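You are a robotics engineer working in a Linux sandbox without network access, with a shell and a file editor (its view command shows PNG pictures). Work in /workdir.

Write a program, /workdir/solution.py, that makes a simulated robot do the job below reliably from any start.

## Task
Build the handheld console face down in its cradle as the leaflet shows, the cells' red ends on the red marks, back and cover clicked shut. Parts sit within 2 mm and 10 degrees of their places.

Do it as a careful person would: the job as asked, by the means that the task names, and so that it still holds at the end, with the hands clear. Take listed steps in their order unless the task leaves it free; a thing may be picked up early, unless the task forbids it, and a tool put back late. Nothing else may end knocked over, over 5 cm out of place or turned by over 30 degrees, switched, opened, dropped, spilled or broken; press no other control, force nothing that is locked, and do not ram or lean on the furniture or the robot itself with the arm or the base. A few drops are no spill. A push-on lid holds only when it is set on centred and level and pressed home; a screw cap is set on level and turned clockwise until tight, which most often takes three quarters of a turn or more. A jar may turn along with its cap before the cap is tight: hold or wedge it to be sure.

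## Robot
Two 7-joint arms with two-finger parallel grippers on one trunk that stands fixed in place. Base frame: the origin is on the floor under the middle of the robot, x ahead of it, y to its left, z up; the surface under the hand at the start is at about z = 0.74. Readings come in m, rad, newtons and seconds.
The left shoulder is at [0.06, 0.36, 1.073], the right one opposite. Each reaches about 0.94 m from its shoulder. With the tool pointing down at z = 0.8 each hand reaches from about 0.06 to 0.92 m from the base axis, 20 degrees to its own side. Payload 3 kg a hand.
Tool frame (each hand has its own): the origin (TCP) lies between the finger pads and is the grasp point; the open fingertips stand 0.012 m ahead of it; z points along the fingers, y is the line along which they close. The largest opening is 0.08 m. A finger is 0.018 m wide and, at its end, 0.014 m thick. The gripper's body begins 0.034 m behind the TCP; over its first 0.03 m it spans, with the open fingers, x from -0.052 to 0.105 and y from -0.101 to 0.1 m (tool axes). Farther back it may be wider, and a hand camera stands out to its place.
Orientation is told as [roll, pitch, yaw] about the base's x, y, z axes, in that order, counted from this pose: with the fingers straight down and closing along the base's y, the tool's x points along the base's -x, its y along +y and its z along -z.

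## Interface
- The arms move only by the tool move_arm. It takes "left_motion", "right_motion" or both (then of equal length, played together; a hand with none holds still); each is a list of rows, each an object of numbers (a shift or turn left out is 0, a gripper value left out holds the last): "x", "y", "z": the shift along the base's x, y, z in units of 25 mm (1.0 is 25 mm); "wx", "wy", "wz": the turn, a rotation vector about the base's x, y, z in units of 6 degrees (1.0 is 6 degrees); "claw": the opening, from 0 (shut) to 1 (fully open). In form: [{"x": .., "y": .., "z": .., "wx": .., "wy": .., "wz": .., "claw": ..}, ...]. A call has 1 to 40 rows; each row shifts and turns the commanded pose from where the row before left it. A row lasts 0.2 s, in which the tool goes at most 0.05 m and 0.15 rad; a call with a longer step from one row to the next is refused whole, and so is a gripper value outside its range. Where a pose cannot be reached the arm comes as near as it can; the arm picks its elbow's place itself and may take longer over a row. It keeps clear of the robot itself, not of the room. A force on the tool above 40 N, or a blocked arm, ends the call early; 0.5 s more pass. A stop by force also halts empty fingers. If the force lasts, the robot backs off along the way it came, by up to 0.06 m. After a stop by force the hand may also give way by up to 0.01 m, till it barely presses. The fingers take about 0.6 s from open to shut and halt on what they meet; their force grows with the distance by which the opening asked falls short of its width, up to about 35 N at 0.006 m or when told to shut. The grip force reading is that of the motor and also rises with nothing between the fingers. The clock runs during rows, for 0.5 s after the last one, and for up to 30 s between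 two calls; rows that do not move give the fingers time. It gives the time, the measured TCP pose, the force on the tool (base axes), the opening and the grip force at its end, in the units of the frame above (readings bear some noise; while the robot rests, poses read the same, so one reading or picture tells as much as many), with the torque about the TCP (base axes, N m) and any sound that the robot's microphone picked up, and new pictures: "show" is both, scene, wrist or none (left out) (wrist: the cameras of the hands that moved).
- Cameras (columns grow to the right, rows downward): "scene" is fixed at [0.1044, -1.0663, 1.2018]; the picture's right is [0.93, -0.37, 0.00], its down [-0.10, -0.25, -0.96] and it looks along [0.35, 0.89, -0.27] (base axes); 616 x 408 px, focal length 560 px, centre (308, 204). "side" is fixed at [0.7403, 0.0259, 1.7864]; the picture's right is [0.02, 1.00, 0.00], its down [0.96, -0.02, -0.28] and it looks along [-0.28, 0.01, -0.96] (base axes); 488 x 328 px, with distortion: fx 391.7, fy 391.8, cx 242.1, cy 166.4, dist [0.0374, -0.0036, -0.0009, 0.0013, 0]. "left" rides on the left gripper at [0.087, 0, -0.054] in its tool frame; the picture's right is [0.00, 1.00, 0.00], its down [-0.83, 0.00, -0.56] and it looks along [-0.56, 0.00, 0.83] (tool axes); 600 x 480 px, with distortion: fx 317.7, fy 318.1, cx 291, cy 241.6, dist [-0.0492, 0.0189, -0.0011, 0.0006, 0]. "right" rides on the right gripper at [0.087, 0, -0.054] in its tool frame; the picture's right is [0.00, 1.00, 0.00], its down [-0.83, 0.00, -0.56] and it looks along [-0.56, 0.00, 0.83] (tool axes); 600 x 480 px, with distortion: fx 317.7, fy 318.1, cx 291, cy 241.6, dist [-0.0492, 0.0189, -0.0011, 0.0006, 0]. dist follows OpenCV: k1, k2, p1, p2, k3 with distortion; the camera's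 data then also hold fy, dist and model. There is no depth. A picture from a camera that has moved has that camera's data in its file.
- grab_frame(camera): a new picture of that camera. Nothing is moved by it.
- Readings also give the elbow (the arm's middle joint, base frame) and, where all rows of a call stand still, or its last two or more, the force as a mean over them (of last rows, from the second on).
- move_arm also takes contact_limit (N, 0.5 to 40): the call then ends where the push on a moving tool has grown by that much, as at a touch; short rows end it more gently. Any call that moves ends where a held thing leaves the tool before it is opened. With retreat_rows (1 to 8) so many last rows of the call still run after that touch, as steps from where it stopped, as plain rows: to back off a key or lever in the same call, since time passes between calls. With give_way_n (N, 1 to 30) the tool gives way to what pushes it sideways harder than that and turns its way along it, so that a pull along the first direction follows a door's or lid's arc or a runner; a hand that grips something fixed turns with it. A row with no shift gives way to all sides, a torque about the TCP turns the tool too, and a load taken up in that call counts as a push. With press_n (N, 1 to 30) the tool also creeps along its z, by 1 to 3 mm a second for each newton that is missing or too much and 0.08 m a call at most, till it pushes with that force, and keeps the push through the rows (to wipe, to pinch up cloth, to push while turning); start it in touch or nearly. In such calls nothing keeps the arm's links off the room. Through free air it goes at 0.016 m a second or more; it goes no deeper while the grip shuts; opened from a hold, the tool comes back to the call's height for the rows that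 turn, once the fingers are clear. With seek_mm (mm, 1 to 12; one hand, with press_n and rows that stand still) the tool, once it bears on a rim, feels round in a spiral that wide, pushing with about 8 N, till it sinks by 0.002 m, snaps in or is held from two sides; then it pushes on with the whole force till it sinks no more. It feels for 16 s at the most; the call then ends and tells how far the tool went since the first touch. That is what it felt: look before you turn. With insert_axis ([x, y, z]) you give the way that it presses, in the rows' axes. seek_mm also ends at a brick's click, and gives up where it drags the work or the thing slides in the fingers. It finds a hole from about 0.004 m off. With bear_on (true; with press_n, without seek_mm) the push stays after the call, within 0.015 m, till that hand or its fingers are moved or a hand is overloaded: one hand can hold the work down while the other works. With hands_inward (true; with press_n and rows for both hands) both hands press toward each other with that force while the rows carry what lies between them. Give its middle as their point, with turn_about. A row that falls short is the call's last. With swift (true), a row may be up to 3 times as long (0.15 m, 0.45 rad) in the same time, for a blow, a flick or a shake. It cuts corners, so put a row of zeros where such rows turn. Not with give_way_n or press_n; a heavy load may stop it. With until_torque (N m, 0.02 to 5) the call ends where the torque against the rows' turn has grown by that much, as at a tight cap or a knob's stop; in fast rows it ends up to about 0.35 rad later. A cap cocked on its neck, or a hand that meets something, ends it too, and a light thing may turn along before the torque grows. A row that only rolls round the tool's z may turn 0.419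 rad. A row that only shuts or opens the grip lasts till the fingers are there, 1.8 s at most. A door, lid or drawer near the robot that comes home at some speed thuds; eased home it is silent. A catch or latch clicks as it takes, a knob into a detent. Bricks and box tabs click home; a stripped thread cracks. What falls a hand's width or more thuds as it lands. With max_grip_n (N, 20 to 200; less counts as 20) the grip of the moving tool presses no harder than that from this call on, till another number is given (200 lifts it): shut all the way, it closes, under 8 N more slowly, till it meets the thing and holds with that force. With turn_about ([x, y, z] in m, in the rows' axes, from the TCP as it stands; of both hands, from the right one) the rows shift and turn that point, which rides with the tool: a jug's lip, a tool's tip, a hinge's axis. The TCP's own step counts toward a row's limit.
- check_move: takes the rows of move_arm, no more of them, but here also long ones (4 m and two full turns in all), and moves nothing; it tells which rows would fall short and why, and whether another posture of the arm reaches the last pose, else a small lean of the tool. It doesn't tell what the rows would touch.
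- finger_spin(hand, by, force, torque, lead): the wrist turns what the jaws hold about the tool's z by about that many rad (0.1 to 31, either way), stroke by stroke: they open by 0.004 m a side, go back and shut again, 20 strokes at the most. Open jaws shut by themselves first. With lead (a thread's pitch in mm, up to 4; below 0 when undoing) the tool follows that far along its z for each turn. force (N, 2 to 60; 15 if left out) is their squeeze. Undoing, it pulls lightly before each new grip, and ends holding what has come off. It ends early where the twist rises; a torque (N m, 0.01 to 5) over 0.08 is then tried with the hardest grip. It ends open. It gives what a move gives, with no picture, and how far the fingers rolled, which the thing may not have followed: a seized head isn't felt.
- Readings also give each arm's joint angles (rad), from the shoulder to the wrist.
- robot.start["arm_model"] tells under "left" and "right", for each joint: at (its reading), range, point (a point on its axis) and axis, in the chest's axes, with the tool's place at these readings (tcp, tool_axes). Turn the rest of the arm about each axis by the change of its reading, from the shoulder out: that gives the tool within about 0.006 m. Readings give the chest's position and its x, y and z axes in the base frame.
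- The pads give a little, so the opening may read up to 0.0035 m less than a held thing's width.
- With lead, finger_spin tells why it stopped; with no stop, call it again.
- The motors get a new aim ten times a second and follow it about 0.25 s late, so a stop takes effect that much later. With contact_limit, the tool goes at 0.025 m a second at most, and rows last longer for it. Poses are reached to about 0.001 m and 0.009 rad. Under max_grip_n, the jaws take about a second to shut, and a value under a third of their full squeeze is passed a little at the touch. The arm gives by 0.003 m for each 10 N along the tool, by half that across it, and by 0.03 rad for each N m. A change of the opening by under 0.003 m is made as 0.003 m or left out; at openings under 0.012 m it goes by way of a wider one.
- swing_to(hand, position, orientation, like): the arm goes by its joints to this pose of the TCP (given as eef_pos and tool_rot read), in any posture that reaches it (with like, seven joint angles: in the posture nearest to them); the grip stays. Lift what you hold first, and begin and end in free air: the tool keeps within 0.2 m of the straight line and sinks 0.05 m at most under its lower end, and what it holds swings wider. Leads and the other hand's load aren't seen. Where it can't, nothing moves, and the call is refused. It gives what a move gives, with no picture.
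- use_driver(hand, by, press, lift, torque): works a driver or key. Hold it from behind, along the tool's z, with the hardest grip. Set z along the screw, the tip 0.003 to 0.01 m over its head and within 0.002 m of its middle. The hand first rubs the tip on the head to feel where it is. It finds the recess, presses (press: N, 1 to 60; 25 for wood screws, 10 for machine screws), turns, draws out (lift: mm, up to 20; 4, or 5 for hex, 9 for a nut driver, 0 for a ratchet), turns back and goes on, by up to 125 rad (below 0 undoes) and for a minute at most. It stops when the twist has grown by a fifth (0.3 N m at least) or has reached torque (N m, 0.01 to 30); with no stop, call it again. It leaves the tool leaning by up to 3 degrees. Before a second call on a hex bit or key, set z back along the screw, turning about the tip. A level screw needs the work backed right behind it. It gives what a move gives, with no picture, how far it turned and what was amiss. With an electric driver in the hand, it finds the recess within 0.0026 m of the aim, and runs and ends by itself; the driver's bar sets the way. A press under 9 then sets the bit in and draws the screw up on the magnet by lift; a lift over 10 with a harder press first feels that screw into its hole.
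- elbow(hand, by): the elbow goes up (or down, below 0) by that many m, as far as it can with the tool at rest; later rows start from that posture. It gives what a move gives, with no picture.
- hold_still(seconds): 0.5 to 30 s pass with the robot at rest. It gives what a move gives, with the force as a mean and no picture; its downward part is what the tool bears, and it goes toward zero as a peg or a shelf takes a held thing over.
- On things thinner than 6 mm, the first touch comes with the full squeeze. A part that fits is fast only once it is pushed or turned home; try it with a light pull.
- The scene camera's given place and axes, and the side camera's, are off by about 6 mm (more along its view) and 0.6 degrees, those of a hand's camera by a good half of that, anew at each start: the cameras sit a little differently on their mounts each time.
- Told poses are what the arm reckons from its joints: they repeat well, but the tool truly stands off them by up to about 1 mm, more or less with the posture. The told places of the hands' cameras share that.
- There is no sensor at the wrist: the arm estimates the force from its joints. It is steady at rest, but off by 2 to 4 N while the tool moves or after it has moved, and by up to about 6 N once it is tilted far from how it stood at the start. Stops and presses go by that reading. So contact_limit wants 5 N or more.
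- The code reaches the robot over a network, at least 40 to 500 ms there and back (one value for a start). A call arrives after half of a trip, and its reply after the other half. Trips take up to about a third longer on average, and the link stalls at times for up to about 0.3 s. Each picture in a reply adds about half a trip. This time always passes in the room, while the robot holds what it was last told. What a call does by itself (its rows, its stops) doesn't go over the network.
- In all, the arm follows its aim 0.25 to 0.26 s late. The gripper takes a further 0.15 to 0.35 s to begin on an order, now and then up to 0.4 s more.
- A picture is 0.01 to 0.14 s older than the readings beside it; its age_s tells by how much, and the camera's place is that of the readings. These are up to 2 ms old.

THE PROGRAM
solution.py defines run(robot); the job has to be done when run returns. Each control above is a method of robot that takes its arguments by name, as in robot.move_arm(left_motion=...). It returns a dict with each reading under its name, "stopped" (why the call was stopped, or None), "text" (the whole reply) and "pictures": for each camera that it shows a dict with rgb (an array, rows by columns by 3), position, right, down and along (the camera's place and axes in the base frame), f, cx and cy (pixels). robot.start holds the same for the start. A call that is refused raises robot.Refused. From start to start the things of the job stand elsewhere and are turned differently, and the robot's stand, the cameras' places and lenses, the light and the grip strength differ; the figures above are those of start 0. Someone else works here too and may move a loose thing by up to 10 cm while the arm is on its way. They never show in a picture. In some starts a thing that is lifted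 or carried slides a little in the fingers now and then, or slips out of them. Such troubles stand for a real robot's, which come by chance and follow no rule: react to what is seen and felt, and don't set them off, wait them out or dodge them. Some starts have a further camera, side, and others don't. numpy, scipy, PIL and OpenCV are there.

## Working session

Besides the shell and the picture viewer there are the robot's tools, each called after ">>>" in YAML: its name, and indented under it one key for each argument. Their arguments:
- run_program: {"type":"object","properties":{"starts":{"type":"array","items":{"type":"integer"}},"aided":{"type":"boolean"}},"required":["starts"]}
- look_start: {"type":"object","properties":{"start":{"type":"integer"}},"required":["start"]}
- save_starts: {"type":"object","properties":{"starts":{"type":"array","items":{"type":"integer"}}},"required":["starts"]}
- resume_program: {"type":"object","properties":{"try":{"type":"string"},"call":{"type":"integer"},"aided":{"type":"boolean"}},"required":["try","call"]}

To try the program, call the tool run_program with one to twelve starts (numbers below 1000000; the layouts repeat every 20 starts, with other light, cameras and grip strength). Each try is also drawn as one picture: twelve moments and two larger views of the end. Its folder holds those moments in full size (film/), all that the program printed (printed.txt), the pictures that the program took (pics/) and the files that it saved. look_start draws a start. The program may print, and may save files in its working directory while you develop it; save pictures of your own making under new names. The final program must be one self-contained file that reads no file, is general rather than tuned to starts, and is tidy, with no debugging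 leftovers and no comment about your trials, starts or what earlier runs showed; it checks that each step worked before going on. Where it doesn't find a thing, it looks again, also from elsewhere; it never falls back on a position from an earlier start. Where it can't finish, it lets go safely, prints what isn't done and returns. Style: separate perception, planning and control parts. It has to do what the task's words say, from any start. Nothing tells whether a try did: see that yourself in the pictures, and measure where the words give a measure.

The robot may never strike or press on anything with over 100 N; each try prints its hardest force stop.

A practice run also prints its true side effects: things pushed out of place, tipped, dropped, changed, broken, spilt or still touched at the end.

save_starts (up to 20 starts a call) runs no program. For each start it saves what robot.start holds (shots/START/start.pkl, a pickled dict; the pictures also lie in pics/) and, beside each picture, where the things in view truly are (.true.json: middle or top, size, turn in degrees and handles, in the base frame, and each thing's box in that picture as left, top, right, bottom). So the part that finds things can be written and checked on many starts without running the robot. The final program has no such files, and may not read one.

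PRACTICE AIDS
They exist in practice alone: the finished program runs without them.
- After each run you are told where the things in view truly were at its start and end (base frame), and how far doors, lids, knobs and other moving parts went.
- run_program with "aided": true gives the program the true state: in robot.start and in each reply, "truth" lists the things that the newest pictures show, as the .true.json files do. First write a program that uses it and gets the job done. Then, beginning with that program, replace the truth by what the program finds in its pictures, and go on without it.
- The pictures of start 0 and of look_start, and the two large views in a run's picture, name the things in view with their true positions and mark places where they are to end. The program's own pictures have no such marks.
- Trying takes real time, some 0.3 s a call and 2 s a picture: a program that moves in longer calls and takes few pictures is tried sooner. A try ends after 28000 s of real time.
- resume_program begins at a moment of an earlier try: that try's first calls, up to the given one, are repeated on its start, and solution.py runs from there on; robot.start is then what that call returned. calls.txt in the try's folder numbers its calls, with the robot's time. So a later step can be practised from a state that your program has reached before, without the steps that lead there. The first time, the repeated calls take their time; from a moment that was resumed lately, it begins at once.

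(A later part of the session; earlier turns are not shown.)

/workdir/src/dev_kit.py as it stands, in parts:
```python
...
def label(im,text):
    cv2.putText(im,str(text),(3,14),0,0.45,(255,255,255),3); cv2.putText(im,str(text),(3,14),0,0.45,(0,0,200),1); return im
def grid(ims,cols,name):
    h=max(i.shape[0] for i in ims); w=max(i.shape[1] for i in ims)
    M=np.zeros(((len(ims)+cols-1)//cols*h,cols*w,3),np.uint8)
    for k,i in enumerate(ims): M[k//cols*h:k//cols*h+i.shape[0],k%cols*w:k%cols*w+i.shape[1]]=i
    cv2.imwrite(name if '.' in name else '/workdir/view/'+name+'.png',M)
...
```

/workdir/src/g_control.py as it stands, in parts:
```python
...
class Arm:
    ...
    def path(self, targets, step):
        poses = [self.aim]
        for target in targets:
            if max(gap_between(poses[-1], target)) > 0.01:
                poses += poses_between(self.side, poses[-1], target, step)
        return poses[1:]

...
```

```bash
cd /workdir; cat src/i_job.py src/dev_kit.py exp/j1.py tools/mk.sh tools/build.py tools/lg.py tools/kv.py
```

```text
from h_scout import *

# ======================================================================
# Control: the job.
# ======================================================================

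TABLE_HEIGHT = 740.0
GRIP_FORCE, TOUCH_FORCE, HARDEST_PRESS = 20, 7, 29


class Fitter:
    """Gets one part into its seat. `place` and `expected` tell where and how it should be lying."""

    def __init__(self, scout, part):
        self.scout, self.crew, self.bench, self.part = scout, scout.crew, scout.bench, part
        self.place = self.expected = None
        self.moves = self.bumps = self.presses = 0
        self.clicked = False

    def step(self):
        """Looks where the part is and does the next thing that it needs; tells whether it needs no more."""
        pose = self.look()
        self.expect(pose)
        lodges = self.part.lodges
        if self.is_seated(pose):
            return True
        if self.is_over_seat(pose, 5, 10, 50) and self.moves and (self.presses < 2 or self.clicked):
            self.press(home=lodges and self.is_over_seat(pose, 2, 1.2 * lodges + 1.6, 9))
        else:
            self.carry_out(pose, self.plan(pose))
        return False

    def expect(self, pose):
        self.place, self.expected = carry(pose, self.part.middle), pose

    def look(self):
        if self.expected is not None and self.is_over_seat(self.expected, 3, 10, 15):
            pose = self.scout.look_at_seat(self.part)
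            if pose is not None:
                return pose
        places = [self.place] * (self.place is not None) + [carry(self.bench.shell, 12 * EZ)] * bool(self.moves)
        return self.scout.find(self.part, places, self.expected)

    def is_over_seat(self, pose, across, height, angle):
        """Whether the part at this pose is within so much of its seat."""
        seat = self.bench.shell @ self.part.seat
        x, y, z = carry(pose, self.part.middle) - carry(seat, self.part.middle)
        return np.hypot(x, y) < across and -3 < z < height and self.part.angle_between(seat, pose) < angle

    def is_seated(self, pose):
        """A click tells better than a picture that a part is right down; so does a press on one that seemed proud."""
        if self.part.lodges:
            return self.clicked and self.is_over_seat(pose, 2, 1.4 if self.presses < 2 else 3, 9)
        return self.is_over_seat(pose, 1.8, 1.4 if self.presses else 0.9, 8)

    def plan(self, pose):
        """The best transfer that the arm can follow."""
        bench, leeway = self.bench, 1.5 + 2 * max(0, self.moves - 1)

        def places():
            return free_places(bench, SHOULDER, self.place)

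        for boxes, margin, rescue in ((bench.boxes, 2.5 + self.bumps, False), (bench.boxes, 1.0, False),
                                      (bench.boxes, 0.8, True), ([], 1.0, False), ([], 0.3, True)):
            planner = Planner(bench, self.part, pose, self.crew.arm.side, boxes, margin)
            for transfer in islice(planner.rescues(places()[0]) if rescue else planner.transfers(places, leeway), 12):
                arm = self.crew.use(transfer.side)
                take, put = pose @ transfer.grasp, bench.shell @ transfer.goal @ transfer.grasp
                over = [shifted(hand, 40 * EZ) for hand in (take, put)]
                if arm.can_follow([over[0], take, *over, shifted(put, transfer.drop * EZ)]):
                    log('  plan', 'SEAT' if transfer.seats else 'rescue' if rescue else 'restage', arm.side, 'w', round(transfer.hold.width, 1), 'open', round(transfer.opening, 1), 'lean %.0f>%.0f' % (tilt_of(take @ DOWN), tilt_of(put @ DOWN)), 'yaw %.0f>%.0f' % (yaw_of(take @ DOWN), yaw_of(put @ DOWN)), 'drop %.1f' % transfer.drop, 'tcp', transfer.grasp[:3, 3].round(1), 'noboxes' * (boxes is not self.bench.boxes), 'tight' * (margin < 2))  #dev
                    return transfer
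                log('  cannot follow', arm.side)  #dev
        raise Setback('no grasp was found')

    def carry_out(self, pose, transfer):
        part, lying = self.part, self.part.shape.placed(pose)
        if transfer.seats:
            views = self.scout.close_pair(shifted(self.bench.shell @ transfer.goal @ transfer.grasp, transfer.drop * EZ), lying)
            keep('shell', part=part.name, views=views)  #dev
            if not self.bench.follow_shell(views, lying) and not self.bench.on_console(self.place):
                raise Setback('the console is not seen in its cradle')
        elif not self.scout.is_clear(carry(self.bench.shell @ transfer.goal, part.middle), part.shape.radius + 5, lying):
            raise Setback('the place is taken')
        self.crew.use(transfer.side)
        pose, held = self.take(pose, transfer)
        try:
            held, first_seen = self.lift(transfer.hold, held)
            self.put(transfer, held, first_seen)
        except Setback:
            self.put_back(pose, transfer.hold, held)
            raise

    def take(self, pose, transfer):
        """Closes the fingers on the part; gives the pose in which it lay and its pose in the hand."""
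        arm, part, hold = self.crew.arm, self.part, transfer.hold
        views = self.scout.close_pair(pose @ transfer.grasp, part.shape.placed(pose))
        before = pose  #dev
        pose, support = fit(views, part.shape, pose, stiffness((1.5, 1.5, 0.03, 0.03, 0.03, 1)), (5, 4, 3, 2, 2, 2),
                            self.bench.blockers(self.place, part.shape.radius))
        log('   refined', tw(before, pose), '%.2f' % support); keep('pair', part=part.name, views=views, pose=pose, before=before)  #dev
        if support < 0.22:
            self.expected = None
            raise Setback('the part is not where it was')
        hand = pose @ transfer.grasp
        arm.move(shifted(hand, (arm.aim[2, 3] - hand[2, 3]) * EZ), opening=transfer.opening, rest=4)
        if not arm.move(hand, step=2, contact_limit=TOUCH_FORCE):
            self.bumps += 1
            raise Setback('the fingers met something on their way down')
        arm.settle(hand, np.zeros(3), (0.9, 0.35))
        held = shifted(inverse(transfer.grasp), carry(inverse(arm.pose), hand[:3, 3]) * (1, 0, 1))
        arm.grip(hold.closing, max_grip_n=GRIP_FORCE)
        log('   gripped %.1f of %.1f' % (arm.opening, hold.width), arm.reply[arm.side + '_gripper_force'])  #dev
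        if not -4.5 < arm.opening - hold.width < 1.5:
            arm.let_go(max(transfer.opening, arm.opening + 4))
            raise Setback('the fingers did not close on the part')
        self.scout.emptied.append(self.place)
        self.moves, self.presses, self.clicked = self.moves + 1, 0, False
        return pose, held

    def carry_along(self, hold, route, step):
        if not self.crew.arm.move(*route, step=step, look=True) or self.crew.arm.has_lost(hold.width):
            raise Setback('the part did not get where it should')

    def lift(self, hold, held):
        """Lifts the part; gives its pose in the hand, and how that looks to the check for sliding."""
        arm = self.crew.arm
        self.carry_along(hold, [shifted(arm.aim, 18 * EZ)], 6)
        view = arm.view()
        seen, support = as_gripped(view, self.part, hold, held)
        log('   lifted', tw(held, seen), '%.2f' % support, '%.1f' % arm.opening); keep('lifted', part=self.part.name, views=[view], pose=view.hand @ seen, held=held)  #dev
        return seen, as_carried(view, self.part, hold, seen)[0]

    def check_hold(self, hold, held, first_seen):
        view = self.crew.arm.view()
        seen, support = as_carried(view, self.part, hold, held)
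        log('   hover', tw(first_seen, seen), '%.2f' % support, '%.1f' % self.crew.arm.opening); keep('hover', part=self.part.name, views=[view], pose=view.hand @ seen, held=held)  #dev
        if shift_of(self.part, first_seen, seen) > 0.87 or shift_of(self.part, held, seen) > 1.4:
            raise Setback('the part has slid in the fingers')

    def put(self, transfer, held, first_seen):
        """Brings the held part to its goal and lets go of it."""
        arm, part, hold, goal = self.crew.arm, self.part, transfer.hold, self.bench.shell @ transfer.goal
        site, hand, lodges = Site(self.bench.fixed(), goal[:3, 3]), goal @ inverse(held), transfer.seats * part.lodges
        drop = max(lodges, 1.5 * bool(lodges) - release_room(site, hand, hold))
        entry = max(drop, 0.3 - site.fine.room(carry(goal, part.skin)))
        self.carry_along(hold, self.crew.route(arm.aim, shifted(hand, (entry + 5) * EZ), arm.opening, carry(held, part.skin[::3])), 25)
        if transfer.seats:
            self.check_hold(hold, held, first_seen)
            arm.settle(shifted(hand, entry * EZ), held[:3, 3], (0.25, 0.4))
            self.check_hold(hold, held, first_seen)
        if entry > drop + 0.5 or not transfer.seats:
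            arm.move(shifted(hand, drop * EZ), step=1.5, contact_limit=TOUCH_FORCE)
        log('   down', tw(hand, arm.pose), arm.force, 'entry %.1f drop %.1f' % (entry, drop))  #dev
        if transfer.seats and arm.pose[2, 3] > hand[2, 3] + drop + 2:
            raise Setback('the part did not go in')
        self.expect(goal)
        arm.let_go(released(hold))

    def put_back(self, pose, hold, held):
        """Sets the part down where it lay, or on the board if that was in the console; or notes where it fell."""
        arm, part = self.crew.arm, self.part
        if not arm.has_lost(hold.width):
            if self.bench.on_console(pose[:3, 3]):
                pose = set_on(part, pose, free_places(self.bench, [arm.side], self.place)[0])
            hand = pose @ inverse(held)
            arm.move(*self.crew.route(arm.aim, shifted(hand, 14 * EZ), arm.opening, carry(held, part.skin[::3])), step=25)
        if arm.has_lost(hold.width):
            x, y, _ = place = carry(arm.pose @ held, part.middle)
            self.place, self.expected = np.array([x, y, self.bench.ground(place) + part.middle[2]]), None
        else:
            arm.move(shifted(arm.aim, (hand[2, 3] - arm.aim[2, 3]) * EZ), step=1.5, contact_limit=TOUCH_FORCE)
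            self.expect(arm.pose @ held)
            arm.let_go(released(hold))

    def press(self, home):
        """Touches the part down with shut fingertips. To get it home, they push ever harder till it clicks."""
        side, hand, room = pressing(self.bench, self.part, self.crew.sides())
        arm, top = self.crew.use(side), carry(self.expected, self.part.shape.hull)[:, 2].max()
        self.presses += 1
        self.crew.go(shifted(hand, (top + 16 + TIP - hand[2, 3]) * EZ), self.part.shape.placed(self.expected))
        arm.grip(0)
        arm.rise(-10, step=3)
        clicks, free = arm.clicks, arm.force[2]
        arm.move(shifted(hand, -min(room, 1.5) * EZ), step=1.5, contact_limit=TOUCH_FORCE)
        log('   touched', tw(hand, arm.pose)[:3], arm.force)  #dev
        push = 0.0
        for _ in range(9 if home or arm.clicks > clicks else 0):
            push = arm.bear_down(min(2.5, 0.3 * (HARDEST_PRESS - push))) - free
            log('   pressed %.1f' % push, tw(hand, arm.pose)[:3], arm.force)  #dev
            if push > (12 if self.clicked or arm.clicks > clicks else HARDEST_PRESS - 3):
                break
        self.clicked |= arm.clicks > clicks
        arm.rise(30)
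        self.expect(self.bench.shell @ self.part.seat)


def run(robot):
    crew, parts = Crew(robot, TABLE_HEIGHT), kit()
    scout, seated = Scout(crew), crew.bench.seated
    try:
        DEV['bench'] = crew.bench  #dev
        crew.persist(scout.get_bearings, 3, 'find the bench')
        for part in parts:
            log(part.name.upper()); save_state(scout, len(seated))  #dev
            crew.persist(Fitter(scout, part).step, 24, f'seat the {part.name}')
            seated.append(part)
        print('The console is built.')
    except DeadEnd as dead_end:
        print(f'Stopped: {dead_end}. Not fitted: {", ".join(part.name for part in parts[len(seated):])}.')
    crew.stand_clear()
from i_job import *
import pickle
np.set_printoptions(precision=2,suppress=True,linewidth=170)
def tw(a,b): return (twist_between(a,b)*[1,1,1,57.3,57.3,57.3]).round(2)
def said(r): return [l for l in r['text'].split('\n') if not any(l.startswith(p) for p in('left','right','chest','t:'))]
def rep(arm,tag,origin=np.zeros(3)):
    print(tag,'t',arm.reply['t'],(arm.pose[:3,3]-origin).round(2),'F',arm.force.round(1),'w %.2f'%arm.opening,arm.reply[arm.side+'_gripper_force'],arm.reply['stopped'] or '',said(arm.reply) or '')
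def truth(robot,name): return [t for t in robot.start['truth'] if t['name']==name]
def draw(view,items,P=None,half=None,size=400,gamma=0.65,blockers=()):
    if P is None: k=size/600; M=np.array([[k,0,0],[0,k,0.]]); sh=(size,int(size*.8))
    else:
        P=np.array(P,float); uv=view.project(P); d=(P-view.eye)@view.pose[:3,2]; k=size/(2*half*view.focal[0]/d); M=np.array([[k,0,size/2-k*uv[0]],[0,k,size/2-k*uv[1]]]); sh=(size,size)
    im=cv2.warpAffine(view.rgb[:,:,::-1].copy(),M,sh,flags=cv2.INTER_CUBIC); im=np.clip(255*(im/230.)**gamma,0,255).astype(np.uint8)
    for shape,pose in items:
        p,t=view.edges_of(shape,pose,blockers); q=view.project(carry(pose,p))@M[:,:2].T+M[:,2]
        for u in q: cv2.circle(im,tuple(int(round(a*8)) for a in u),5,(255,0,255),-1,cv2.LINE_AA,3)
    return im
def label(im,text):
    cv2.putText(im,str(text),(3,14),0,0.45,(255,255,255),3); cv2.putText(im,str(text),(3,14),0,0.45,(0,0,200),1); return im
def grid(ims,cols,name):
    h=max(i.shape[0] for i in ims); w=max(i.shape[1] for i in ims)
    M=np.zeros(((len(ims)+cols-1)//cols*h,cols*w,3),np.uint8)
    for k,i in enumerate(ims): M[k//cols*h:k//cols*h+i.shape[0],k%cols*w:k%cols*w+i.shape[1]]=i
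    cv2.imwrite(name if '.' in name else '/workdir/view/'+name+'.png',M)
def pack(v): return dict(rgb=v.rgb,hand=v.hand,opening=v.opening,f=v.focal[0],fy=v.focal[1],cx=v.centre[0],cy=v.centre[1],dist=v.distortion)
def unpack(d,mount=LENS,mat=None): return View(d,d['hand'],d['opening'],mount,mat)

TINT=dict(mat=(200,170,140),table=(90,130,0),grey=(128,128,128),teal=(255,255,0),blue=(255,0,0),purple=(200,0,160),red=(0,0,255),yellow=(0,220,240),tan=(110,160,200),orange=(0,120,255),green=(0,255,0),black=(0,0,0),white=(255,255,255))
def tinted(v):
    import copy; w=copy.copy(v); w.rgb=np.array([TINT[c][::-1] for c in COLOURS],np.uint8)[v.labels]; return w


DEV=dict(log=[],keep=[],calls=0,truth=[],t=0,start=None)
def log(*a):
    s='%6.1f '%DEV['t']+' '.join(str(x.round(2) if isinstance(x,np.ndarray) else x) for x in a); DEV['log'].append(s)
    open('log.txt','a').write(s+'\n')
def heard(arm,reply):
    DEV['t']=reply['t']; DEV['arm']=arm
    if 'truth' in reply: DEV['truth']=reply['truth']
    extra=[l for l in said(reply) if l.strip() and not l.startswith(('truth','pictures','stops so far'))] if 'text' in reply and reply is not arm.robot.start else []
    open('joints.txt','a').write('%.1f %s %s %s\n'%(reply['t'],arm.side,' '.join(map(str,arm.joints)),' '.join('%.0f'%x for x in (*arm.pose[:3,3],swing(arm.side,arm.pose),tilt_of(arm.pose@DOWN)))))
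    if extra: log('     >>',' | '.join(extra)[:260])
def keep(tag,views=(),**k):
    DEV['keep'].append(dict(k,tag=tag,t=DEV['t'],views=[dict(pack(v),rgb=cv2.imencode('.png',v.rgb)[1],mount=inverse(v.hand)@v.pose,mat=v.mat_colour) for v in views],truth=DEV['truth'],bench=DEV.get('bench') and (DEV['bench'].shell,[p.name for p in DEV['bench'].seated],[(b.pose,b.half) for b in DEV['bench'].boxes],DEV['bench'].cradle)))
TRUE_NAME=dict(blue='round key',red='round key',cross='cross key',left='shoulder key',right='shoulder key',start='start key strip',loudspeaker='loudspeaker',screen='screen module',teal='rubber pad',purple='rubber pad',circuit='circuit board',back='back shell',near='penlight cell',far='penlight cell',cover='cell cover')
def off_truth(part,pose):
    c=carry(pose,part.middle); T=[t for t in DEV['truth'] if t['name']==TRUE_NAME[part.name.split()[0]]]
    if not T: return ''
    t=min(T,key=lambda t:np.linalg.norm(1000*np.array(t['centre'])-c))
    return 'TRUE %s tilt %s'%((1000*np.array(t['centre'])-c).round(1),t.get('tilt'))
def dump(): pickle.dump(DEV['keep'],open('keep.pkl','wb'))
def save_state(sc,k):
    pickle.dump(dict(k=k,t=DEV['t'],arms={s:(a.mount,a.offset,a.mat_colour,a.easy_posture) for s,a in sc.crew.arms.items()},side=sc.crew.arm.side,shell=sc.bench.shell,cradle=sc.bench.cradle,boxes=[(x.pose,x.half) for x in sc.bench.boxes],
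        emptied=sc.emptied,overview=[dict(pack(v),rgb=cv2.imencode('.png',v.rgb)[1],mount=inverse(v.hand)@v.pose,mat=v.mat_colour) for v in sc.overview]),open('state%d.pkl'%k,'wb'))
def load_state(sc,f,parts):
    D=pickle.load(open(f,'rb'))
    for s,(m,o,c,*e) in D['arms'].items():
        a=sc.crew.arms[s]; a.mount,a.mat_colour=m,c; a.correct(o); a.easy_posture=e[0] if e else dict(left=[0.14,-0.164,0.099,2.197,0.017,1.107,0.23],right=[0.365,-0.089,0.091,2.36,0.01,0.869,0.447])[s]
    sc.crew.arm=sc.crew.arms[D['side']]; sc.bench.shell=D['shell']; sc.bench.cradle=D.get('cradle',D['shell']); sc.bench.boxes=[Solid(p,h) for p,h in D['boxes']]; sc.bench.seated+=parts[:D['k']]; sc.emptied=D['emptied']
    sc.overview=[unpack(dict(v,rgb=cv2.imdecode(v['rgb'],1)),v['mount'],v['mat']) for v in D['overview']]
real_run=run
def run(robot):
    import traceback
    try:
        if not RESUME: real_run(robot)
        else:
            crew=Crew(robot,TABLE_HEIGHT); sc=Scout(crew); bench=DEV['bench']=crew.bench; parts=kit(); load_state(sc,RESUME,parts)
            for k in range(len(bench.seated),UPTO):
                log(parts[k].name.upper()); save_state(sc,k)
                crew.persist(Fitter(sc,parts[k]).step,24,'seat'); bench.seated.append(parts[k])
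            crew.stand_clear()
    except Exception: log(traceback.format_exc()); print('CRASH',traceback.format_exc()[-300:])
    dump(); print(len(DEV['bench'].seated),'parts, t',DEV['t'],'setbacks',sum('SETBACK' in l for l in DEV['log']))
#!/bin/bash
# mk.sh [run_dir k [upto [exp]]]: dev build, whole or resumed at part k
cd /workdir
if [ -n "$1" ]; then
 d=$(ls -d runs/$1* | tail -1); echo "RESUME='/workdir/$d/state$2.pkl'; UPTO=${3:-15}" > exp/cfg.py
 python3 - <<P
import pickle
t=pickle.load(open('$d/state$2.pkl','rb'))['t']
print('$d',[l.strip() for l in open('$d/calls.txt') if abs(float(l.split()[1])-t)<0.15])
P
else echo "RESUME=None; UPTO=15" > exp/cfg.py; fi
python3 tools/build.py exp/cfg.py exp/j1.py $4
import sys,glob,re,os
# build.py [experiment.py]: joins src/[a-z]_*.py (and an experiment) into solution.py; without one, #dev lines are dropped
os.chdir('/workdir')
files=sorted(glob.glob('src/[a-z]_*.py'))
dev=len(sys.argv)>1
if dev: files+=['src/dev_kit.py']+sys.argv[1:]
out=[]
for f in files:
    t=re.sub(r'^from ([a-z]_\w+|dev_kit) import \*\n','',open(f).read(),flags=re.M)
    if not dev: t=re.sub(r'^.*#dev\n','',t,flags=re.M)
    out.append(t.strip('\n'))
open('solution.py','w').write('\n\n\n'.join(out)+'\n')
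compile(open('solution.py').read(),'solution.py','exec')
print('built',sum(o.count('\n')+3 for o in out),'lines')
# lg.py RUNGLOB [from part]: short form of the logs
import sys,glob,re,os
QUIET=os.environ.get('Q')
for d in sorted(glob.glob('/workdir/runs/'+sys.argv[1]+'*')):
    print('==',d.split('/')[-1]); cur=''; on=len(sys.argv)<3
    for l in open(d+'/log.txt'):
        t,s=l[:7].strip(),l[7:].strip()
        if s.isupper() and not s.startswith(('SETB','CHECK','UNW')):
            if cur and on: print(cur)
            on=on or s.startswith(sys.argv[2].upper()); cur=t+' '+s[:9]+':'; continue
        n=[float(x) for x in re.findall(r'-?\d+\.?\d*',s)]
        if s.startswith('seen'):
            if n[3]>4 or n[5]<0.42: cur+=' seen(%.0f,%.0f,%.0f t%.0f s%.2f w%.1f)'%(*n[:4],n[5],n[6])
        elif s.startswith('plan'): w=s.split(); cur+=' '+w[1][:4]+w[2][0].upper()+' '+w[8]+' d'+w[12]+(' NOBOX' if 'nobox' in s else ' tight' if 'tight' in s else '')
        elif s.startswith('CHECK') and QUIET and abs(n[2])<0.9 and n[6]>0.3: cur+=' ok'
        elif s.startswith(('pressed','touched')) and QUIET: pass
        elif s.startswith('CHECK'): cur+=' CHECK(%.1f,%.1f,%.1f|%.0f,%.0f,%.0f|%.2f)'%tuple(n[:7])
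        elif s.startswith('hover'):
            if max(map(abs,n[:3]))>0.55 or max(map(abs,n[3:6]))>2.5 or n[6]<0.2: cur+=' HOVER'+str(n[:7])
        elif s.startswith('lifted'):
            if max(map(abs,n[:2]))>0.45 or abs(n[2])>2 or max(map(abs,n[3:6]))>2.5 or n[6]<0.25: cur+=' LIFT'+str(n[:7])
        elif s.startswith('refined'):
            if max(map(abs,n[:3]))>1.5 or n[6]<0.35: cur+=' REF'+str(n[:7])
        elif s.startswith('shell'):
            if max(map(abs,n[:3]))>1.5 or abs(n[5])>1 or n[6]<0.3: cur+=' SHELL'+str(n[:7])
        elif s.startswith('settle'):
            if n[0]>12: cur+=' settle%d(%.1f,%.1f,%.1f)'%tuple(n[:4])
        elif s.startswith('pressed'): cur+=' p%.0f@%.1f'%(n[0],n[3])
        elif s.startswith('touched'): cur+=' T@%.1f'%n[2]
        elif s.startswith(('gripped','down','touch ','then','left off','right shell','left shell','UNWIND','to ')): pass
        elif s.startswith('>>'): cur+=' >>'+re.sub(r'; the commanded.*?(\||$)','',s[2:]).replace('the force on the tool changed by as much as was asked','contact')[:110]
        else: cur+=' ['+s[:150]+']'
    print(cur)
# kv.py RUN tags part [max] [half] [plain]: draws the kept views
from lib import *
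def kept(run):
    d=sorted(glob.glob(f'/workdir/runs/{run}' if '_' in run else f'/workdir/runs/*_start{run}'))[-1]
    K=pickle.load(open(d+'/keep.pkl','rb')); return K
def views(k): return [unpack(dict(v,rgb=cv2.imdecode(v['rgb'],1)),v['mount'],v['mat']) for v in k['views']]
def bench_of(k):
    B=Bench(k['bench'][-1] if len(k['bench'])>3 else k['bench'][0]); B.shell=k['bench'][0]; B.seated=[KIT[n] for n in k['bench'][1]]; B.boxes=[Solid(p,h) for p,h in k['bench'][2]]; return B
if __name__=='__main__':
    K=kept(sys.argv[1]); tags=sys.argv[2].split(','); parts=sys.argv[3].split(','); rng=[float(x) for x in sys.argv[4].split(':')] if len(sys.argv)>4 else [0,1e9]
    half=float(sys.argv[5]) if len(sys.argv)>5 else 0; plain=len(sys.argv)>6; ims=[]
    for k in K:
        if k['tag'] in tags and any(p in k.get('part','') for p in parts) and rng[0]<=k['t']<=rng[1]:
            for v in views(k):
                if 'pose' in k and half>=0:
                    part=KIT[k['part']]; im=draw(v,[] if plain else [(part.shape,k['pose'])],carry(k['pose'],part.middle),half or part.shape.radius*1.15+8,330)
                else: im=draw(v,[],size=440)
                ims.append(label(im,'%s %s %.0f'%(k['tag'],k.get('part',''),k['t'])))
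    ims=ims[:16]; grid(ims,min(len(ims),4 if half>=0 else 3),'kv'); print(len(ims))
```

```bash
cd /workdir; Q=1 python3 tools/lg.py 024_start38 | cut -c1-1500; Q=1 python3 tools/lg.py 024_start37 | cut -c1-1200
```

```text
== 024_start38
131.3 BLUE KEY: SEATR 0>0 d3.7 ok
180.6 RED KEY: SEATL 0>0 d9.0 ok
240.0 CROSS KEY: seen(-105,-355,4 t126 s0.25 w-1.2) seen(-187,-283,-10 t65 s0.43 w1.3) restL 47>18 d0.0 SEATL 0>0 d9.0 ok
342.6 LEFT SHOU: seen(-200,-176,-13 t93 s0.51 w1.6) restL 14>0 d0.0 REF[-0.25, 0.03, 0.01, 0.0, 0.0, -0.47, 0.3] LIFT[0.0, 0.05, -1.59, 0.05, -0.51, 0.12, 0.24] seen(-126,-100,-0 t102 s0.42 w2.5) restL 18>47 d0.0 SEATL 0>0 d4.0 ok
480.0 RIGHT SHO: restR 0>0 d0.0 SEATR 0>0 d0.0 ok
578.9 START KEY: SEATR 0>0 d9.5 >> stopped in row 15 (right hand): the held thing left the tool [SETBACK the part did not get where it should] seen(-48,-23,9 t94 s0.38 w0.1) [nothing at [ 0.41 -1.03 12.22]] [nothing at [-36.96 228.26   1.  ]] seen(-49,-23,10 t102 s0.40 w1.0) restR 48>0 d0.0 REF[0.3, -0.15, 0.0, 0.0, 0.0, 0.43, 0.3] LIFT[-0.0, -0.28, 0.33, -0.02, 0.03, -0.0, 0.13] >> stopped in row 8 (right hand): the held thing left the tool [SETBACK the part did not get where it should] seen(-56,-21,-4 t75 s0.40 w0.6) [SETBACK no grasp was found] seen(-56,-21,-4 t73 s0.48 w2.3) [SETBACK no grasp was found] seen(-57,-21,-3 t73 s0.43 w1.9) [SETBACK no grasp was found] seen(-57,-21,-4 t75 s0.47 w2.2) [SETBACK no grasp was found] seen(-56,-21,-4 t73 s0.42 w1.8) [SETBACK no grasp was found] seen(-57,-21,-4 t73 s0.42 w1.9) [SETBACK no grasp was found] seen(-56,-21,-4 t74 s0.46 w2.1) [SETBACK no grasp was found] seen(-56,-21,-4 t74 s0.46 w2.1) [SETBACK no grasp was found] seen(-56,-21,-4 t74 s0.39 w1.6) [SETBACK no grasp was found] seen(-56,-21,-4 t73 s0.48 w2.2) [SETBACK no grasp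 was found] seen(-57,-21,-4 t77 s0.44 w1.9) rescR 14>14 d0.0 tight REF[0.43, -0.16, 0.0, -0.0, 0.0, 0.72, 0.31] seen(-119,-26,-4 t74 s0.38 w2.1) restR 26>47 d0.4 SEATR 0>0 d9.5 ok
1259.2 LOUDSPEAK: seen(15,-372,-12 t115 s0.39 w0.6) restR 49>30 d0.5 REF[-0.42, -0.08, 0.0, 0.0, 0.0, -0.16, 0.28] SEATR 0>0 d5.7 ok
1349.4 SCREEN: SEATR 0>0 d3.1 ok
1405.3 TEAL PAD: SEATR 0>0 d6.0 ok
1455.0 PURPLE PA: SEATR 0>0 d6.8 ok
1499.8 CIRCUIT B: SEATL 0>0 d0.0 ok
1570.0 BACK SHEL: SEATL 0>0 d0.0 ok >> heard: snap ok
1663.2 NEAR CELL: SEATL 0>0 d5.6 CHECK(-0.1,0.2,6.9|0,1,-0|0.41) >> stopped in row 10 (left hand): contact >> heard: snap ok
1763.9 FAR CELL: SEATL 0>0 d5.6 CHECK(-0.1,0.1,6.8|1,-0,1|0.38) >> stopped in row 11 (left hand): contact >> heard: snap ok
1848.9 COVER: seen(-194,354,-13 t18 s0.54 w2.2) restL 18>0 d0.0 [SETBACK the place is taken] seen(-194,354,-13 t20 s0.61 w3.8) restL 20>0 d0.0 SEATL 0>0 d0.0 CHECK(0.2,-0.3,1.6|0,0,-0|0.35) >> stopped in row 6 (left hand): contact >> heard: snap CHECK(0.2,-0.5,-0.1|-0,1,-0|0.30)
== 024_start37
148.4 BLUE KEY: SEATR 0>0 d8.1 ok
204.6 RED KEY: SEATL 0>0 d9.0 ok
281.2 CROSS KEY: SEATL 0>0 d9.0 ok
334.9 LEFT SHOU: SEATL 0>0 d4.0 ok
392.0 RIGHT SHO: seen(-203,-372,-16 t90 s0.60 w3.1) restR 24>24 d0.0 seen(-110,-199,-1 t90 s0.48 w3.7) restL 30>42 d0.7 SEATL 0>0 d0.0 HOVER[0.79, 0.06, 1.35, -0.46, 1.01, -0.01, 0.37] >> stopped in row 11 (left hand): contact [SETBACK the part has slid in the fingers] seen(-111,-191,4 t180 s0.56 w3.9) restL 48>30 d0.9 seen(-100,-144,-1 t96 s0.45 w3.1) restR 30>42 d0.2 seen(-101,-140,-6 t0 s0.40 w2.7) SEATR 0>0 d0.0 ok
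679.8 START KEY: SEATR 0>0 d9.5 ok
737.8 LOUDSPEAK: SEATR 0>0 d5.7 ok
797.3 SCREEN: SEATR 0>0 d3.1 ok
856.3 TEAL PAD: SEATR 0>0 d6.0 ok
921.1 PURPLE PA: SEATR 0>0 d6.8 ok
976.2 CIRCUIT B: SEATL 0>0 d0.0 ok
1047.2 BACK SHEL: SEATL 0>0 d0.0 >> stopped in row 5 (left hand): the held thing left the tool [SETBACK the part did not get where it should] SEATL 0>0 d0.0 HOVER[2.55, 0.09, 2.41, -0.19, -0.67, -0.36, 0.28] >> stopped in row 10 (left hand): contact [SETBACK the part has slid in the fingers] SEATL 0>0 d0.0 ok >> stopped in row 9 (left hand): contact >> heard: snap SHELL[0.04, 0.98, 1.6, 0.01, 0.03, 0.32, 0.53] CHECK(0.4,-0.6,-2.1|0,0,-0|0.54)
1231.5 NEAR CELL: SEATL 0>0 d5.6 HOVER[0.73, 0.15, 0.97, -0.42, -0.01, -0.79, 0.56] >> stopped in row 9 (left hand): contact [SETBACK the part has slid in the fingers] SEATL 0>0 d5.6 CHECK(0.1,0.2,7.1|0,-0,0|0.48) >> stopped in row 10 (left hand): contact >> heard: snap ok
1400.9 FAR CELL: SEATL 0>0 d5.6 HOVER[0.41, -0.17, 0.74, 0.4, 0.12, -0.13, 0.43] >> stopped in row 11 (left hand): contact [SETBACK the part has slid in the fingers] SEATL 0>0 d5.6 CHECK(0.2,0.2,6.4|1,-2,0|0.47) >> stopped in row 9 (left hand): contact >> heard: snap ok
1537.0 COVER: SEATL 0>0 d0.0 CHECK(0.3,0.3,1.8|-0,-1,0|0.41) >> stopped in row 7 (left hand): contact >> heard: snap ok
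```

```bash
cd /workdir; for s in 25 28 36 39 40 46; do Q=1 python3 tools/lg.py 024_start$s | cut -c1-900 | grep -E "==|SETB|REF|LIFT|HOVER|CHECK|nothing|lost|rest|resc|SHELL"; done
```

```text
== 024_start25
174.1 RED KEY: [lost from sight at [-162.75 -158.73    1.  ]] seen(-145,157,7 t50 s0.26 w-1.7) seen(-144,67,7 t50 s0.30 w-1.3) seen(51,252,-3 t27 s0.22 w-1.3) SEATL 0>0 d9.0 ok
362.0 LEFT SHOU: restL 0>0 d0.0 SEATL 0>0 d4.0 ok
453.2 RIGHT SHO: restR 0>0 d0.0 SEATR 0>0 d0.0 ok
866.0 BACK SHEL: SEATL 0>0 d0.0 HOVER[-0.27, -0.23, 0.72, 0.51, -0.15, 0.42, 0.44] [SETBACK the part has slid in the fingers] SEATL 0>0 d0.0 SHELL[0.64, -1.58, -0.55, 0.0, -0.04, -0.05, 0.48] ok >> stopped in row 8 (left hand): contact >> heard: snap ok
1022.8 NEAR CELL: SEATL 0>0 d5.6 CHECK(-0.1,0.4,7.2|-0,-0,-1|0.51) >> stopped in row 10 (left hand): contact >> heard: snap ok
1110.7 FAR CELL: SEATL 0>0 d5.6 CHECK(-0.3,0.1,7.1|0,2,-0|0.45) >> stopped in row 11 (left hand): contact >> heard: snap ok
1197.8 COVER: seen(-166,356,-8 t19 s0.51 w3.0) restL 19>0 d0.0 SEATL 2>0 d0.0 HOVER[0.62, -0.23, 0.45, 0.85, 0.45, 0.48, 0.5] [SETBACK the part has slid in the fingers] SEATL 0>0 d0.0 CHECK(0.0,0.5,1.7|0,-0,-0|0.43) >> heard: snap ok
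== 024_start28
129.7 BLUE KEY: [lost from sight at [-108.77  -61.31    1.  ]] SEATL 0>0 d3.7 ok
275.7 CROSS KEY: seen(-190,-113,-12 t51 s0.56 w2.2) restL 45>6 d0.0 SEATL 0>0 d9.0 ok
413.3 RIGHT SHO: seen(-209,96,-10 t180 s0.60 w3.7) restL 24>47 d0.0 LIFT[-0.01, 0.15, -2.08, -0.1, 0.47, 0.02, 0.38] seen(-136,-20,-1 t94 s0.53 w3.1) restL 22>47 d0.6 SEATL 0>0 d0.0 ok
532.2 START KEY: seen(-155,-368,-18 t77 s0.48 w1.5) rescR 14>14 d0.0 tight REF[0.02, 0.01, 0.0, -0.0, 0.0, 0.7, 0.29] LIFT[0.0, -0.0, 3.68, 0.01, 0.01, -0.0, -0.12] seen(-107,-196,-4 t75 s0.39 w2.1) restR 27>47 d0.4 SEATR 0>0 d9.5 ok
960.0 BACK SHEL: SEATL 0>0 d0.0 CHECK(-0.1,-0.1,1.3|-0,-0,0|0.54) >> stopped in row 10 (left hand): contact >> heard: snap CHECK(0.1,0.0,-0.9|0,0,-0|0.50)
1057.8 NEAR CELL: SEATL 0>0 d5.6 CHECK(0.3,0.2,7.3|-0,-4,0|0.47) >> stopped in row 9 (left hand): contact >> heard: snap ok
1156.5 FAR CELL: SEATL 0>0 d5.6 CHECK(-0.3,0.0,7.1|0,2,0|0.43) >> stopped in row 9 (left hand): contact >> heard: snap ok
1237.2 COVER: seen(-57,366,-10 t26 s0.61 w2.5) restL 26>0 d0.0 [SETBACK the place is taken] seen(-57,366,-9 t26 s0.58 w2.8) restL 26>0 d0.0 SEATL 1>0 d0.0 CHECK(0.2,0.3,2.1|-0,-2,0|0.39) >> stopped in row 9 (left hand): contact >> heard: snap ok
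== 024_start36
541.1 LOUDSPEAK: restR 0>0 d0.0 SEATL 0>0 d5.7 ok
727.4 TEAL PAD: restR 0>0 d0.6 SEATL 0>0 d6.0 ok
973.3 BACK SHEL: SEATL 0>0 d0.0 CHECK(-0.2,0.0,1.4|0,-0,0|0.48) >> stopped in row 9 (left hand): contact >> heard: snap CHECK(0.2,0.6,-1.3|-0,0,0|0.51)
1090.8 NEAR CELL: SEATL 0>0 d5.6 CHECK(-0.1,0.3,7.0|0,1,-0|0.38) >> stopped in row 10 (left hand): contact >> heard: snap ok
1194.5 FAR CELL: SEATL 0>0 d5.6 CHECK(0.2,0.2,6.6|1,0,1|0.38) >> heard: snap ok
1285.6 COVER: SEATL 0>0 d0.0 CHECK(0.2,0.1,2.0|-0,2,-0|0.37) >> heard: snap ok
== 024_start39
340.2 RIGHT SHO: SEATR 0>0 d0.0 >> stopped in row 4 (right hand): contact [SETBACK the part did not go in] SEATR 0>0 d0.0 ok
452.8 START KEY: restR 6>6 d0.0 SEATR 0>0 d9.5 ok
926.5 NEAR CELL: SEATL 0>0 d5.6 CHECK(-0.0,0.2,7.2|0,-2,-1|0.44) >> stopped in row 9 (left hand): contact >> heard: snap ok
1019.4 FAR CELL: SEATL 0>0 d5.6 CHECK(-0.1,0.3,7.2|1,6,-0|0.46) >> stopped in row 11 (left hand): contact >> heard: snap ok
1101.0 COVER: seen(-184,338,-7 t19 s0.57 w3.6) restR 19>0 d0.0 [SETBACK the place is taken] seen(-184,338,-7 t20 s0.55 w3.9) restR 20>0 d0.0 SEATR 0>0 d0.0 CHECK(0.3,0.0,1.9|0,-1,-0|0.45) >> stopped in row 8 (right hand): contact >> heard: snap ok
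== 024_start40
304.2 LEFT SHOU: restR 0>0 d0.0 seen(-99,-221,-6 t0 s0.40 w3.0) SEATL 0>0 d4.0 ok
661.5 TEAL PAD: SEATR 0>0 d6.0 LIFT[0.0, -0.03, -0.67, 0.01, -0.06, 0.0, 0.02] HOVER[8.32, 0.1, 11.01, 0.71, -0.71, 0.81, 0.1] >> stopped in row 10 (right hand): contact [SETBACK the part has slid in the fingers] SEATR 0>0 d6.0 ok
987.4 NEAR CELL: SEATL 0>0 d5.6 CHECK(0.4,0.3,7.1|-0,-4,-0|0.50) >> stopped in row 8 (left hand): contact >> heard: snap ok
1085.0 FAR CELL: SEATL 0>0 d5.6 CHECK(0.1,0.3,6.7|1,2,1|0.49) >> stopped in row 10 (left hand): contact >> heard: snap ok
1167.0 COVER: SEATL 0>0 d0.0 >> stopped in row 5 (left hand): contact >> stopped in row 11 (left hand): contact [SETBACK the part did not go in] SEATL 0>0 d0.0 CHECK(-0.3,0.3,1.4|-0,0,0|0.45) >> stopped in row 7 (left hand): contact >> heard: snap ok
== 024_start46
283.7 LEFT SHOU: seen(-109,-381,-10 t180 s0.57 w3.4) restR 48>30 d0.9 seen(-116,-156,-1 t95 s0.54 w4.0) restR 35>30 d0.0 SEATR 0>0 d4.0 ok
473.9 START KEY: SEATR 0>0 d9.5 CHECK(-0.3,0.3,3.1|0,-8,0|0.44) >> stopped in row 8 (right hand): contact ok
551.3 LOUDSPEAK: seen(148,-328,-11 t115 s0.60 w2.9) restR 32>47 d0.8 SEATR 0>0 d5.7 ok
871.4 BACK SHEL: SEATL 0>0 d0.0 >> stopped in row 5 (left hand): the held thing left the tool [SETBACK the part did not get where it should] SEATL 0>0 d0.0 HOVER[4.23, 0.09, 4.2, -0.1, 0.49, -0.14, 0.28] >> stopped in row 7 (left hand): contact [SETBACK the part has slid in the fingers] SEATL 0>0 d0.0 CHECK(-0.8,-0.3,1.2|-0,0,-0|0.51) >> stopped in row 10 (left hand): contact >> heard: snap ok
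1041.3 NEAR CELL: SEATL 0>0 d5.6 CHECK(0.3,0.3,7.0|0,-4,0|0.49) >> stopped in row 9 (left hand): contact >> heard: snap ok
1139.1 FAR CELL: SEATL 0>0 d5.6 CHECK(-0.3,-0.1,6.8|-0,0,0|0.43) >> stopped in row 10 (left hand): contact >> heard: snap ok
1222.8 COVER: SEATL 0>0 d0.0 CHECK(0.3,0.3,1.5|-0,1,-0|0.38) >> stopped in row 7 (left hand): contact >> heard: snap ok
```

```bash
cd /workdir; Q=1 python3 tools/lg.py 024_start34 | cut -c1-1500; cat tools/pv.py tools/lib.py; python3 tools/kv.py 024_start34 nothing cross 0:1000 -1
```

```text
== 024_start34
125.2 BLUE KEY: SEATR 0>0 d8.1 ok
177.0 RED KEY: SEATR 0>0 d9.0 ok
223.3 CROSS KEY: SEATR 0>0 d9.0 >> stopped in row 14 (right hand): the held thing left the tool [SETBACK the part did not get where it should] [lost from sight at [-15.77 -32.08  13.  ]] seen(-100,-91,-0 t100 s0.14 w-1.4) seen(-178,30,-0 t90 s0.18 w-0.9) seen(-137,94,4 t40 s0.06 w-3.3) [SHORT right [427.1 253.8 839.3] [ 0.99 -8.47 -2.95  2.97  0.6  -1.33] 15 [0.88, 1.107, 0.494, 1.005, -0.852, 1.545, -0.642]] seen(-135,177,9 t60 s0.18 w-2.7) [nothing at [-171.95   25.46    1.  ]] seen(-112,-90,-2 t90 s0.15 w-1.5) seen(-142,95,2 t0 s0.05 w-3.3) seen(-175,31,-2 t90 s0.10 w-1.9) [nothing at [-173.13   25.98    1.  ]] seen(-141,185,2 t0 s0.03 w-3.4) [nothing at [-139.8    90.11    1.  ]] seen(-113,-89,-0 t90 s0.13 w-1.8) seen(-143,96,2 t0 s0.06 w-3.2) seen(-177,31,-2 t90 s0.11 w-1.5) seen(-142,177,2 t0 s0.05 w-3.3) [nothing at [-172.14   25.34    1.  ]] [nothing at [-140.44  185.03    1.  ]]
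# pv.py RUN t0:t1 : the program's own pictures in a span of time
from lib import *
import json,os
d='/workdir/runs/'+sys.argv[1]; t0,t1=map(float,sys.argv[2].split(':'))
T={int(l.split()[0]):float(l.split()[1]) for l in open(d+'/calls.txt') if l.split()[0].isdigit()}
print(sorted(os.listdir(d+'/pics'))[:4], open(sorted(glob.glob(d+'/pics/*.json'))[5]).read()[:300] if glob.glob(d+'/pics/*.json') else '')
import sys,glob,pickle,time
sys.path.insert(0,'/workdir/src')
from dev_kit import *
ST=[6,18,21,22,23,27,28,29,31,32,33,34,35,37]
KINDS=('round key','cross key','shoulder key','start key strip','loudspeaker','screen module','rubber pad','circuit board','back shell','penlight cell','cell cover')
def load(s):
    D=pickle.load(open(sorted(glob.glob(f'/workdir/runs/*_start{s}/data.pkl'))[-1],'rb'))
    D['close']=[c for c in D['close'] if c['thing']['name'] in KINDS]
    return D
KIND={'blue key':'round key','red key':'round key','cross key':'cross key','left shoulder key':'shoulder key','start key strip':'start key strip','loudspeaker':'loudspeaker','screen':'screen module','teal pad':'rubber pad','purple pad':'rubber pad','circuit board':'circuit board','back shell':'back shell','near cell':'penlight cell','cover':'cell cover'}
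KIT={p.name:p for p in kit()}
def cal(): return pickle.load(open('/workdir/data/cal.pkl','rb'))
def spots_of(v,part,S,_=None): return Bench(S).spots(v,part)
def screens(S): return None
5
```

View /workdir/view/kv.png

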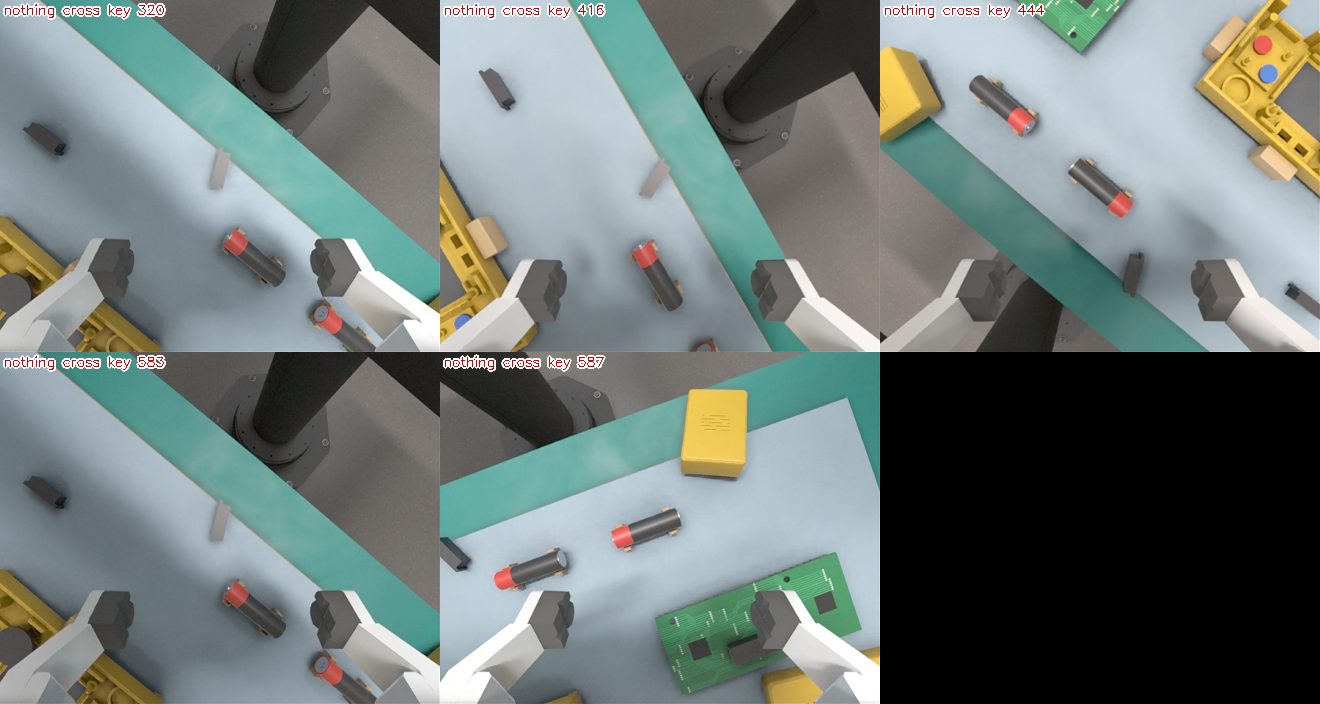

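```bash
cd /workdir; ls runs/024_start34 runs/024_start34/pics | head -60; ls runs/024_start34/pics | wc -l; head -c 600 runs/024_start34/calls.txt; grep -n "2[5-9][0-9]\.\|30[0-9]\." runs/024_start34/calls.txt | head -50
```

```text
runs/024_start34:
calls.txt
film
film.png
joints.txt
keep.pkl
log.txt
pics
printed.txt
solution.py
state0.pkl
state1.pkl
state2.pkl

runs/024_start34/pics:
000_left.json
000_left.png
000_right.json
000_right.png
000_scene.json
000_scene.png
000_side.json
000_side.png
002_right.json
002_right.png
004_right.json
004_right.png
005_right.json
005_right.png
007_right.json
007_right.png
008_right.json
008_right.png
010_right.json
010_right.png
011_right.json
011_right.png
013_right.json
013_right.png
015_right.json
015_right.png
016_right.json
016_right.png
025_left.json
025_left.png
027_left.json
027_left.png
029_left.json
029_left.png
030_left.json
030_left.png
032_left.json
032_left.png
033_left.json
033_left.png
035_left.json
035_left.png
043_left.json
043_left.png
045_left.json
324
1 3.5 s move_arm
2 6.0 s move_arm
3 9.0 s move_arm
4 15.5 s move_arm
5 18.8 s move_arm
6 21.4 s move_arm
7 24.8 s move_arm
8 26.9 s move_arm
9 37.0 s move_arm
10 39.6 s move_arm
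11 41.4 s move_arm
12 45.4 s move_arm
13 47.1 s move_arm
14 49.5 s move_arm
15 51.1 s move_arm
16 52.4 s move_arm
17 56.1 s move_arm
18 60.3 s move_arm
19 66.0 s move_arm
20 69.3 s move_arm
21 75.2 s move_arm
22 77.8 s move_arm
23 80.5 s move_arm
24 91.0 s move_arm
25 94.4 s move_arm
26 95.9 s move_arm
27 98.3 s move_arm
28 99.9 s move_arm
29 101.2 s move_arm
30 104.7 s move_arm
31 107.4 s move_arm
32 109.9 s move_arm
97:97 251.0 s move_arm
98:98 252.6 s move_arm
99:99 256.2 s move_arm
100:100 257.6 s move_arm
101:101 260.4 s move_arm
102:102 263.0 s move_arm
103:103 266.4 s move_arm
104:104 269.3 s move_arm
105:105 271.6 s move_arm
106:106 274.6 s move_arm
107:107 278.0 s move_arm
108:108 283.2 s move_arm
109:109 285.4 s move_arm
110:110 287.9 s move_arm
111:111 291.2 s move_arm
112:112 297.7 s move_arm
113:113 300.3 s move_arm
114:114 303.7 s move_arm
115:115 308.7 s move_arm
```

```bash
cd /workdir; cat > tools/pv.py <<'E'
# pv.py RUN t0:t1 [size] [cols]: the program's own pictures in a span of time
from lib import *
import os
d='/workdir/runs/'+sys.argv[1]; t0,t1=map(float,sys.argv[2].split(':')); size=int(sys.argv[3]) if len(sys.argv)>3 else 440
T={int(l.split()[0]):float(l.split()[1]) for l in open(d+'/calls.txt') if l.split()[0].isdigit()}
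ims=[]
for f in sorted(glob.glob(d+'/pics/*.png'),key=lambda f:int(os.path.basename(f).split('_')[0])):
    n=int(os.path.basename(f).split('_')[0])
    if n in T and t0<=T[n]<=t1: ims.append(label(cv2.resize(cv2.imread(f),(size,size*4//5),interpolation=cv2.INTER_AREA),'%d t%.0f'%(n,T[n])))
grid(ims[:12],min(len(ims),int(sys.argv[4]) if len(sys.argv)>4 else 3),'kv'); print(len(ims))
E
grep -A8 "left the tool" runs/024_start34/log.txt | cut -c1-200; python3 tools/pv.py 024_start34 255:270 600 2
```

```text
 256.2      >> stopped in row 14 (right hand): the held thing left the tool; the commanded pose is now the measured one
 256.2   SETBACK the part did not get where it should
 266.4   lost from sight at [-15.77 -32.08  13.  ]
 278.0   seen right [-100.   -91.    -0.4] tilt 100 doubt 0.72 sup 0.14 worth -1.40 n3 TRUE [91.7 60.9 12.9] tilt 0
 291.2   seen right [-178.1   30.    -0. ] tilt 90 doubt 0.60 sup 0.18 worth -0.87 n3 TRUE [162.2 -56.   11.5] tilt 0
 303.7   seen right [-137.3   94.     3.6] tilt 40 doubt 0.70 sup 0.06 worth -3.30 n3 TRUE [ 126.3 -122.9    4. ] tilt 0
 308.7    SHORT right [427.1 253.8 839.3] [ 0.99 -8.47 -2.95  2.97  0.6  -1.33] 15 [0.88, 1.107, 0.494, 1.005, -0.852, 1.545, -0.642]
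 314.7   seen right [-135.4  177.4    8.7] tilt 60 doubt 0.70 sup 0.18 worth -2.72 n3 TRUE [ 125.5 -207.7    0.1] tilt 0
 319.5   nothing at [-171.95   25.46    1.  ]
2
```

```bash
cd /workdir; python3 tools/pv.py 024_start34 244:268 600 2; ls runs/024_start34/pics/*.png | sed 's/.*\///' | tr '\n' ' ' | cut -c1-900
```

```text
6
000_left.png 000_right.png 000_scene.png 000_side.png 002_right.png 004_right.png 005_right.png 007_right.png 008_right.png 010_right.png 011_right.png 013_right.png 015_right.png 016_right.png 025_left.png 027_left.png 029_left.png 030_left.png 032_left.png 033_left.png 035_left.png 043_left.png 045_left.png 046_left.png 047_left.png 050_right.png 052_right.png 053_right.png 054_right.png 056_right.png 057_right.png 058_right.png 061_right.png 062_right.png 063_right.png 065_right.png 069_right.png 071_right.png 081_right.png 084_right.png 086_right.png 087_right.png 088_right.png 090_right.png 091_right.png 093_right.png 095_right.png 096_right.png 097_right.png 102_right.png 103_right.png 105_right.png 109_right.png 110_right.png 111_right.png 112_right.png 114_right.png 115_right.png 117_right.png 118_right.png 119_right.png 121_right.png 126_right.png 127_right.png 130_right.png 131
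```

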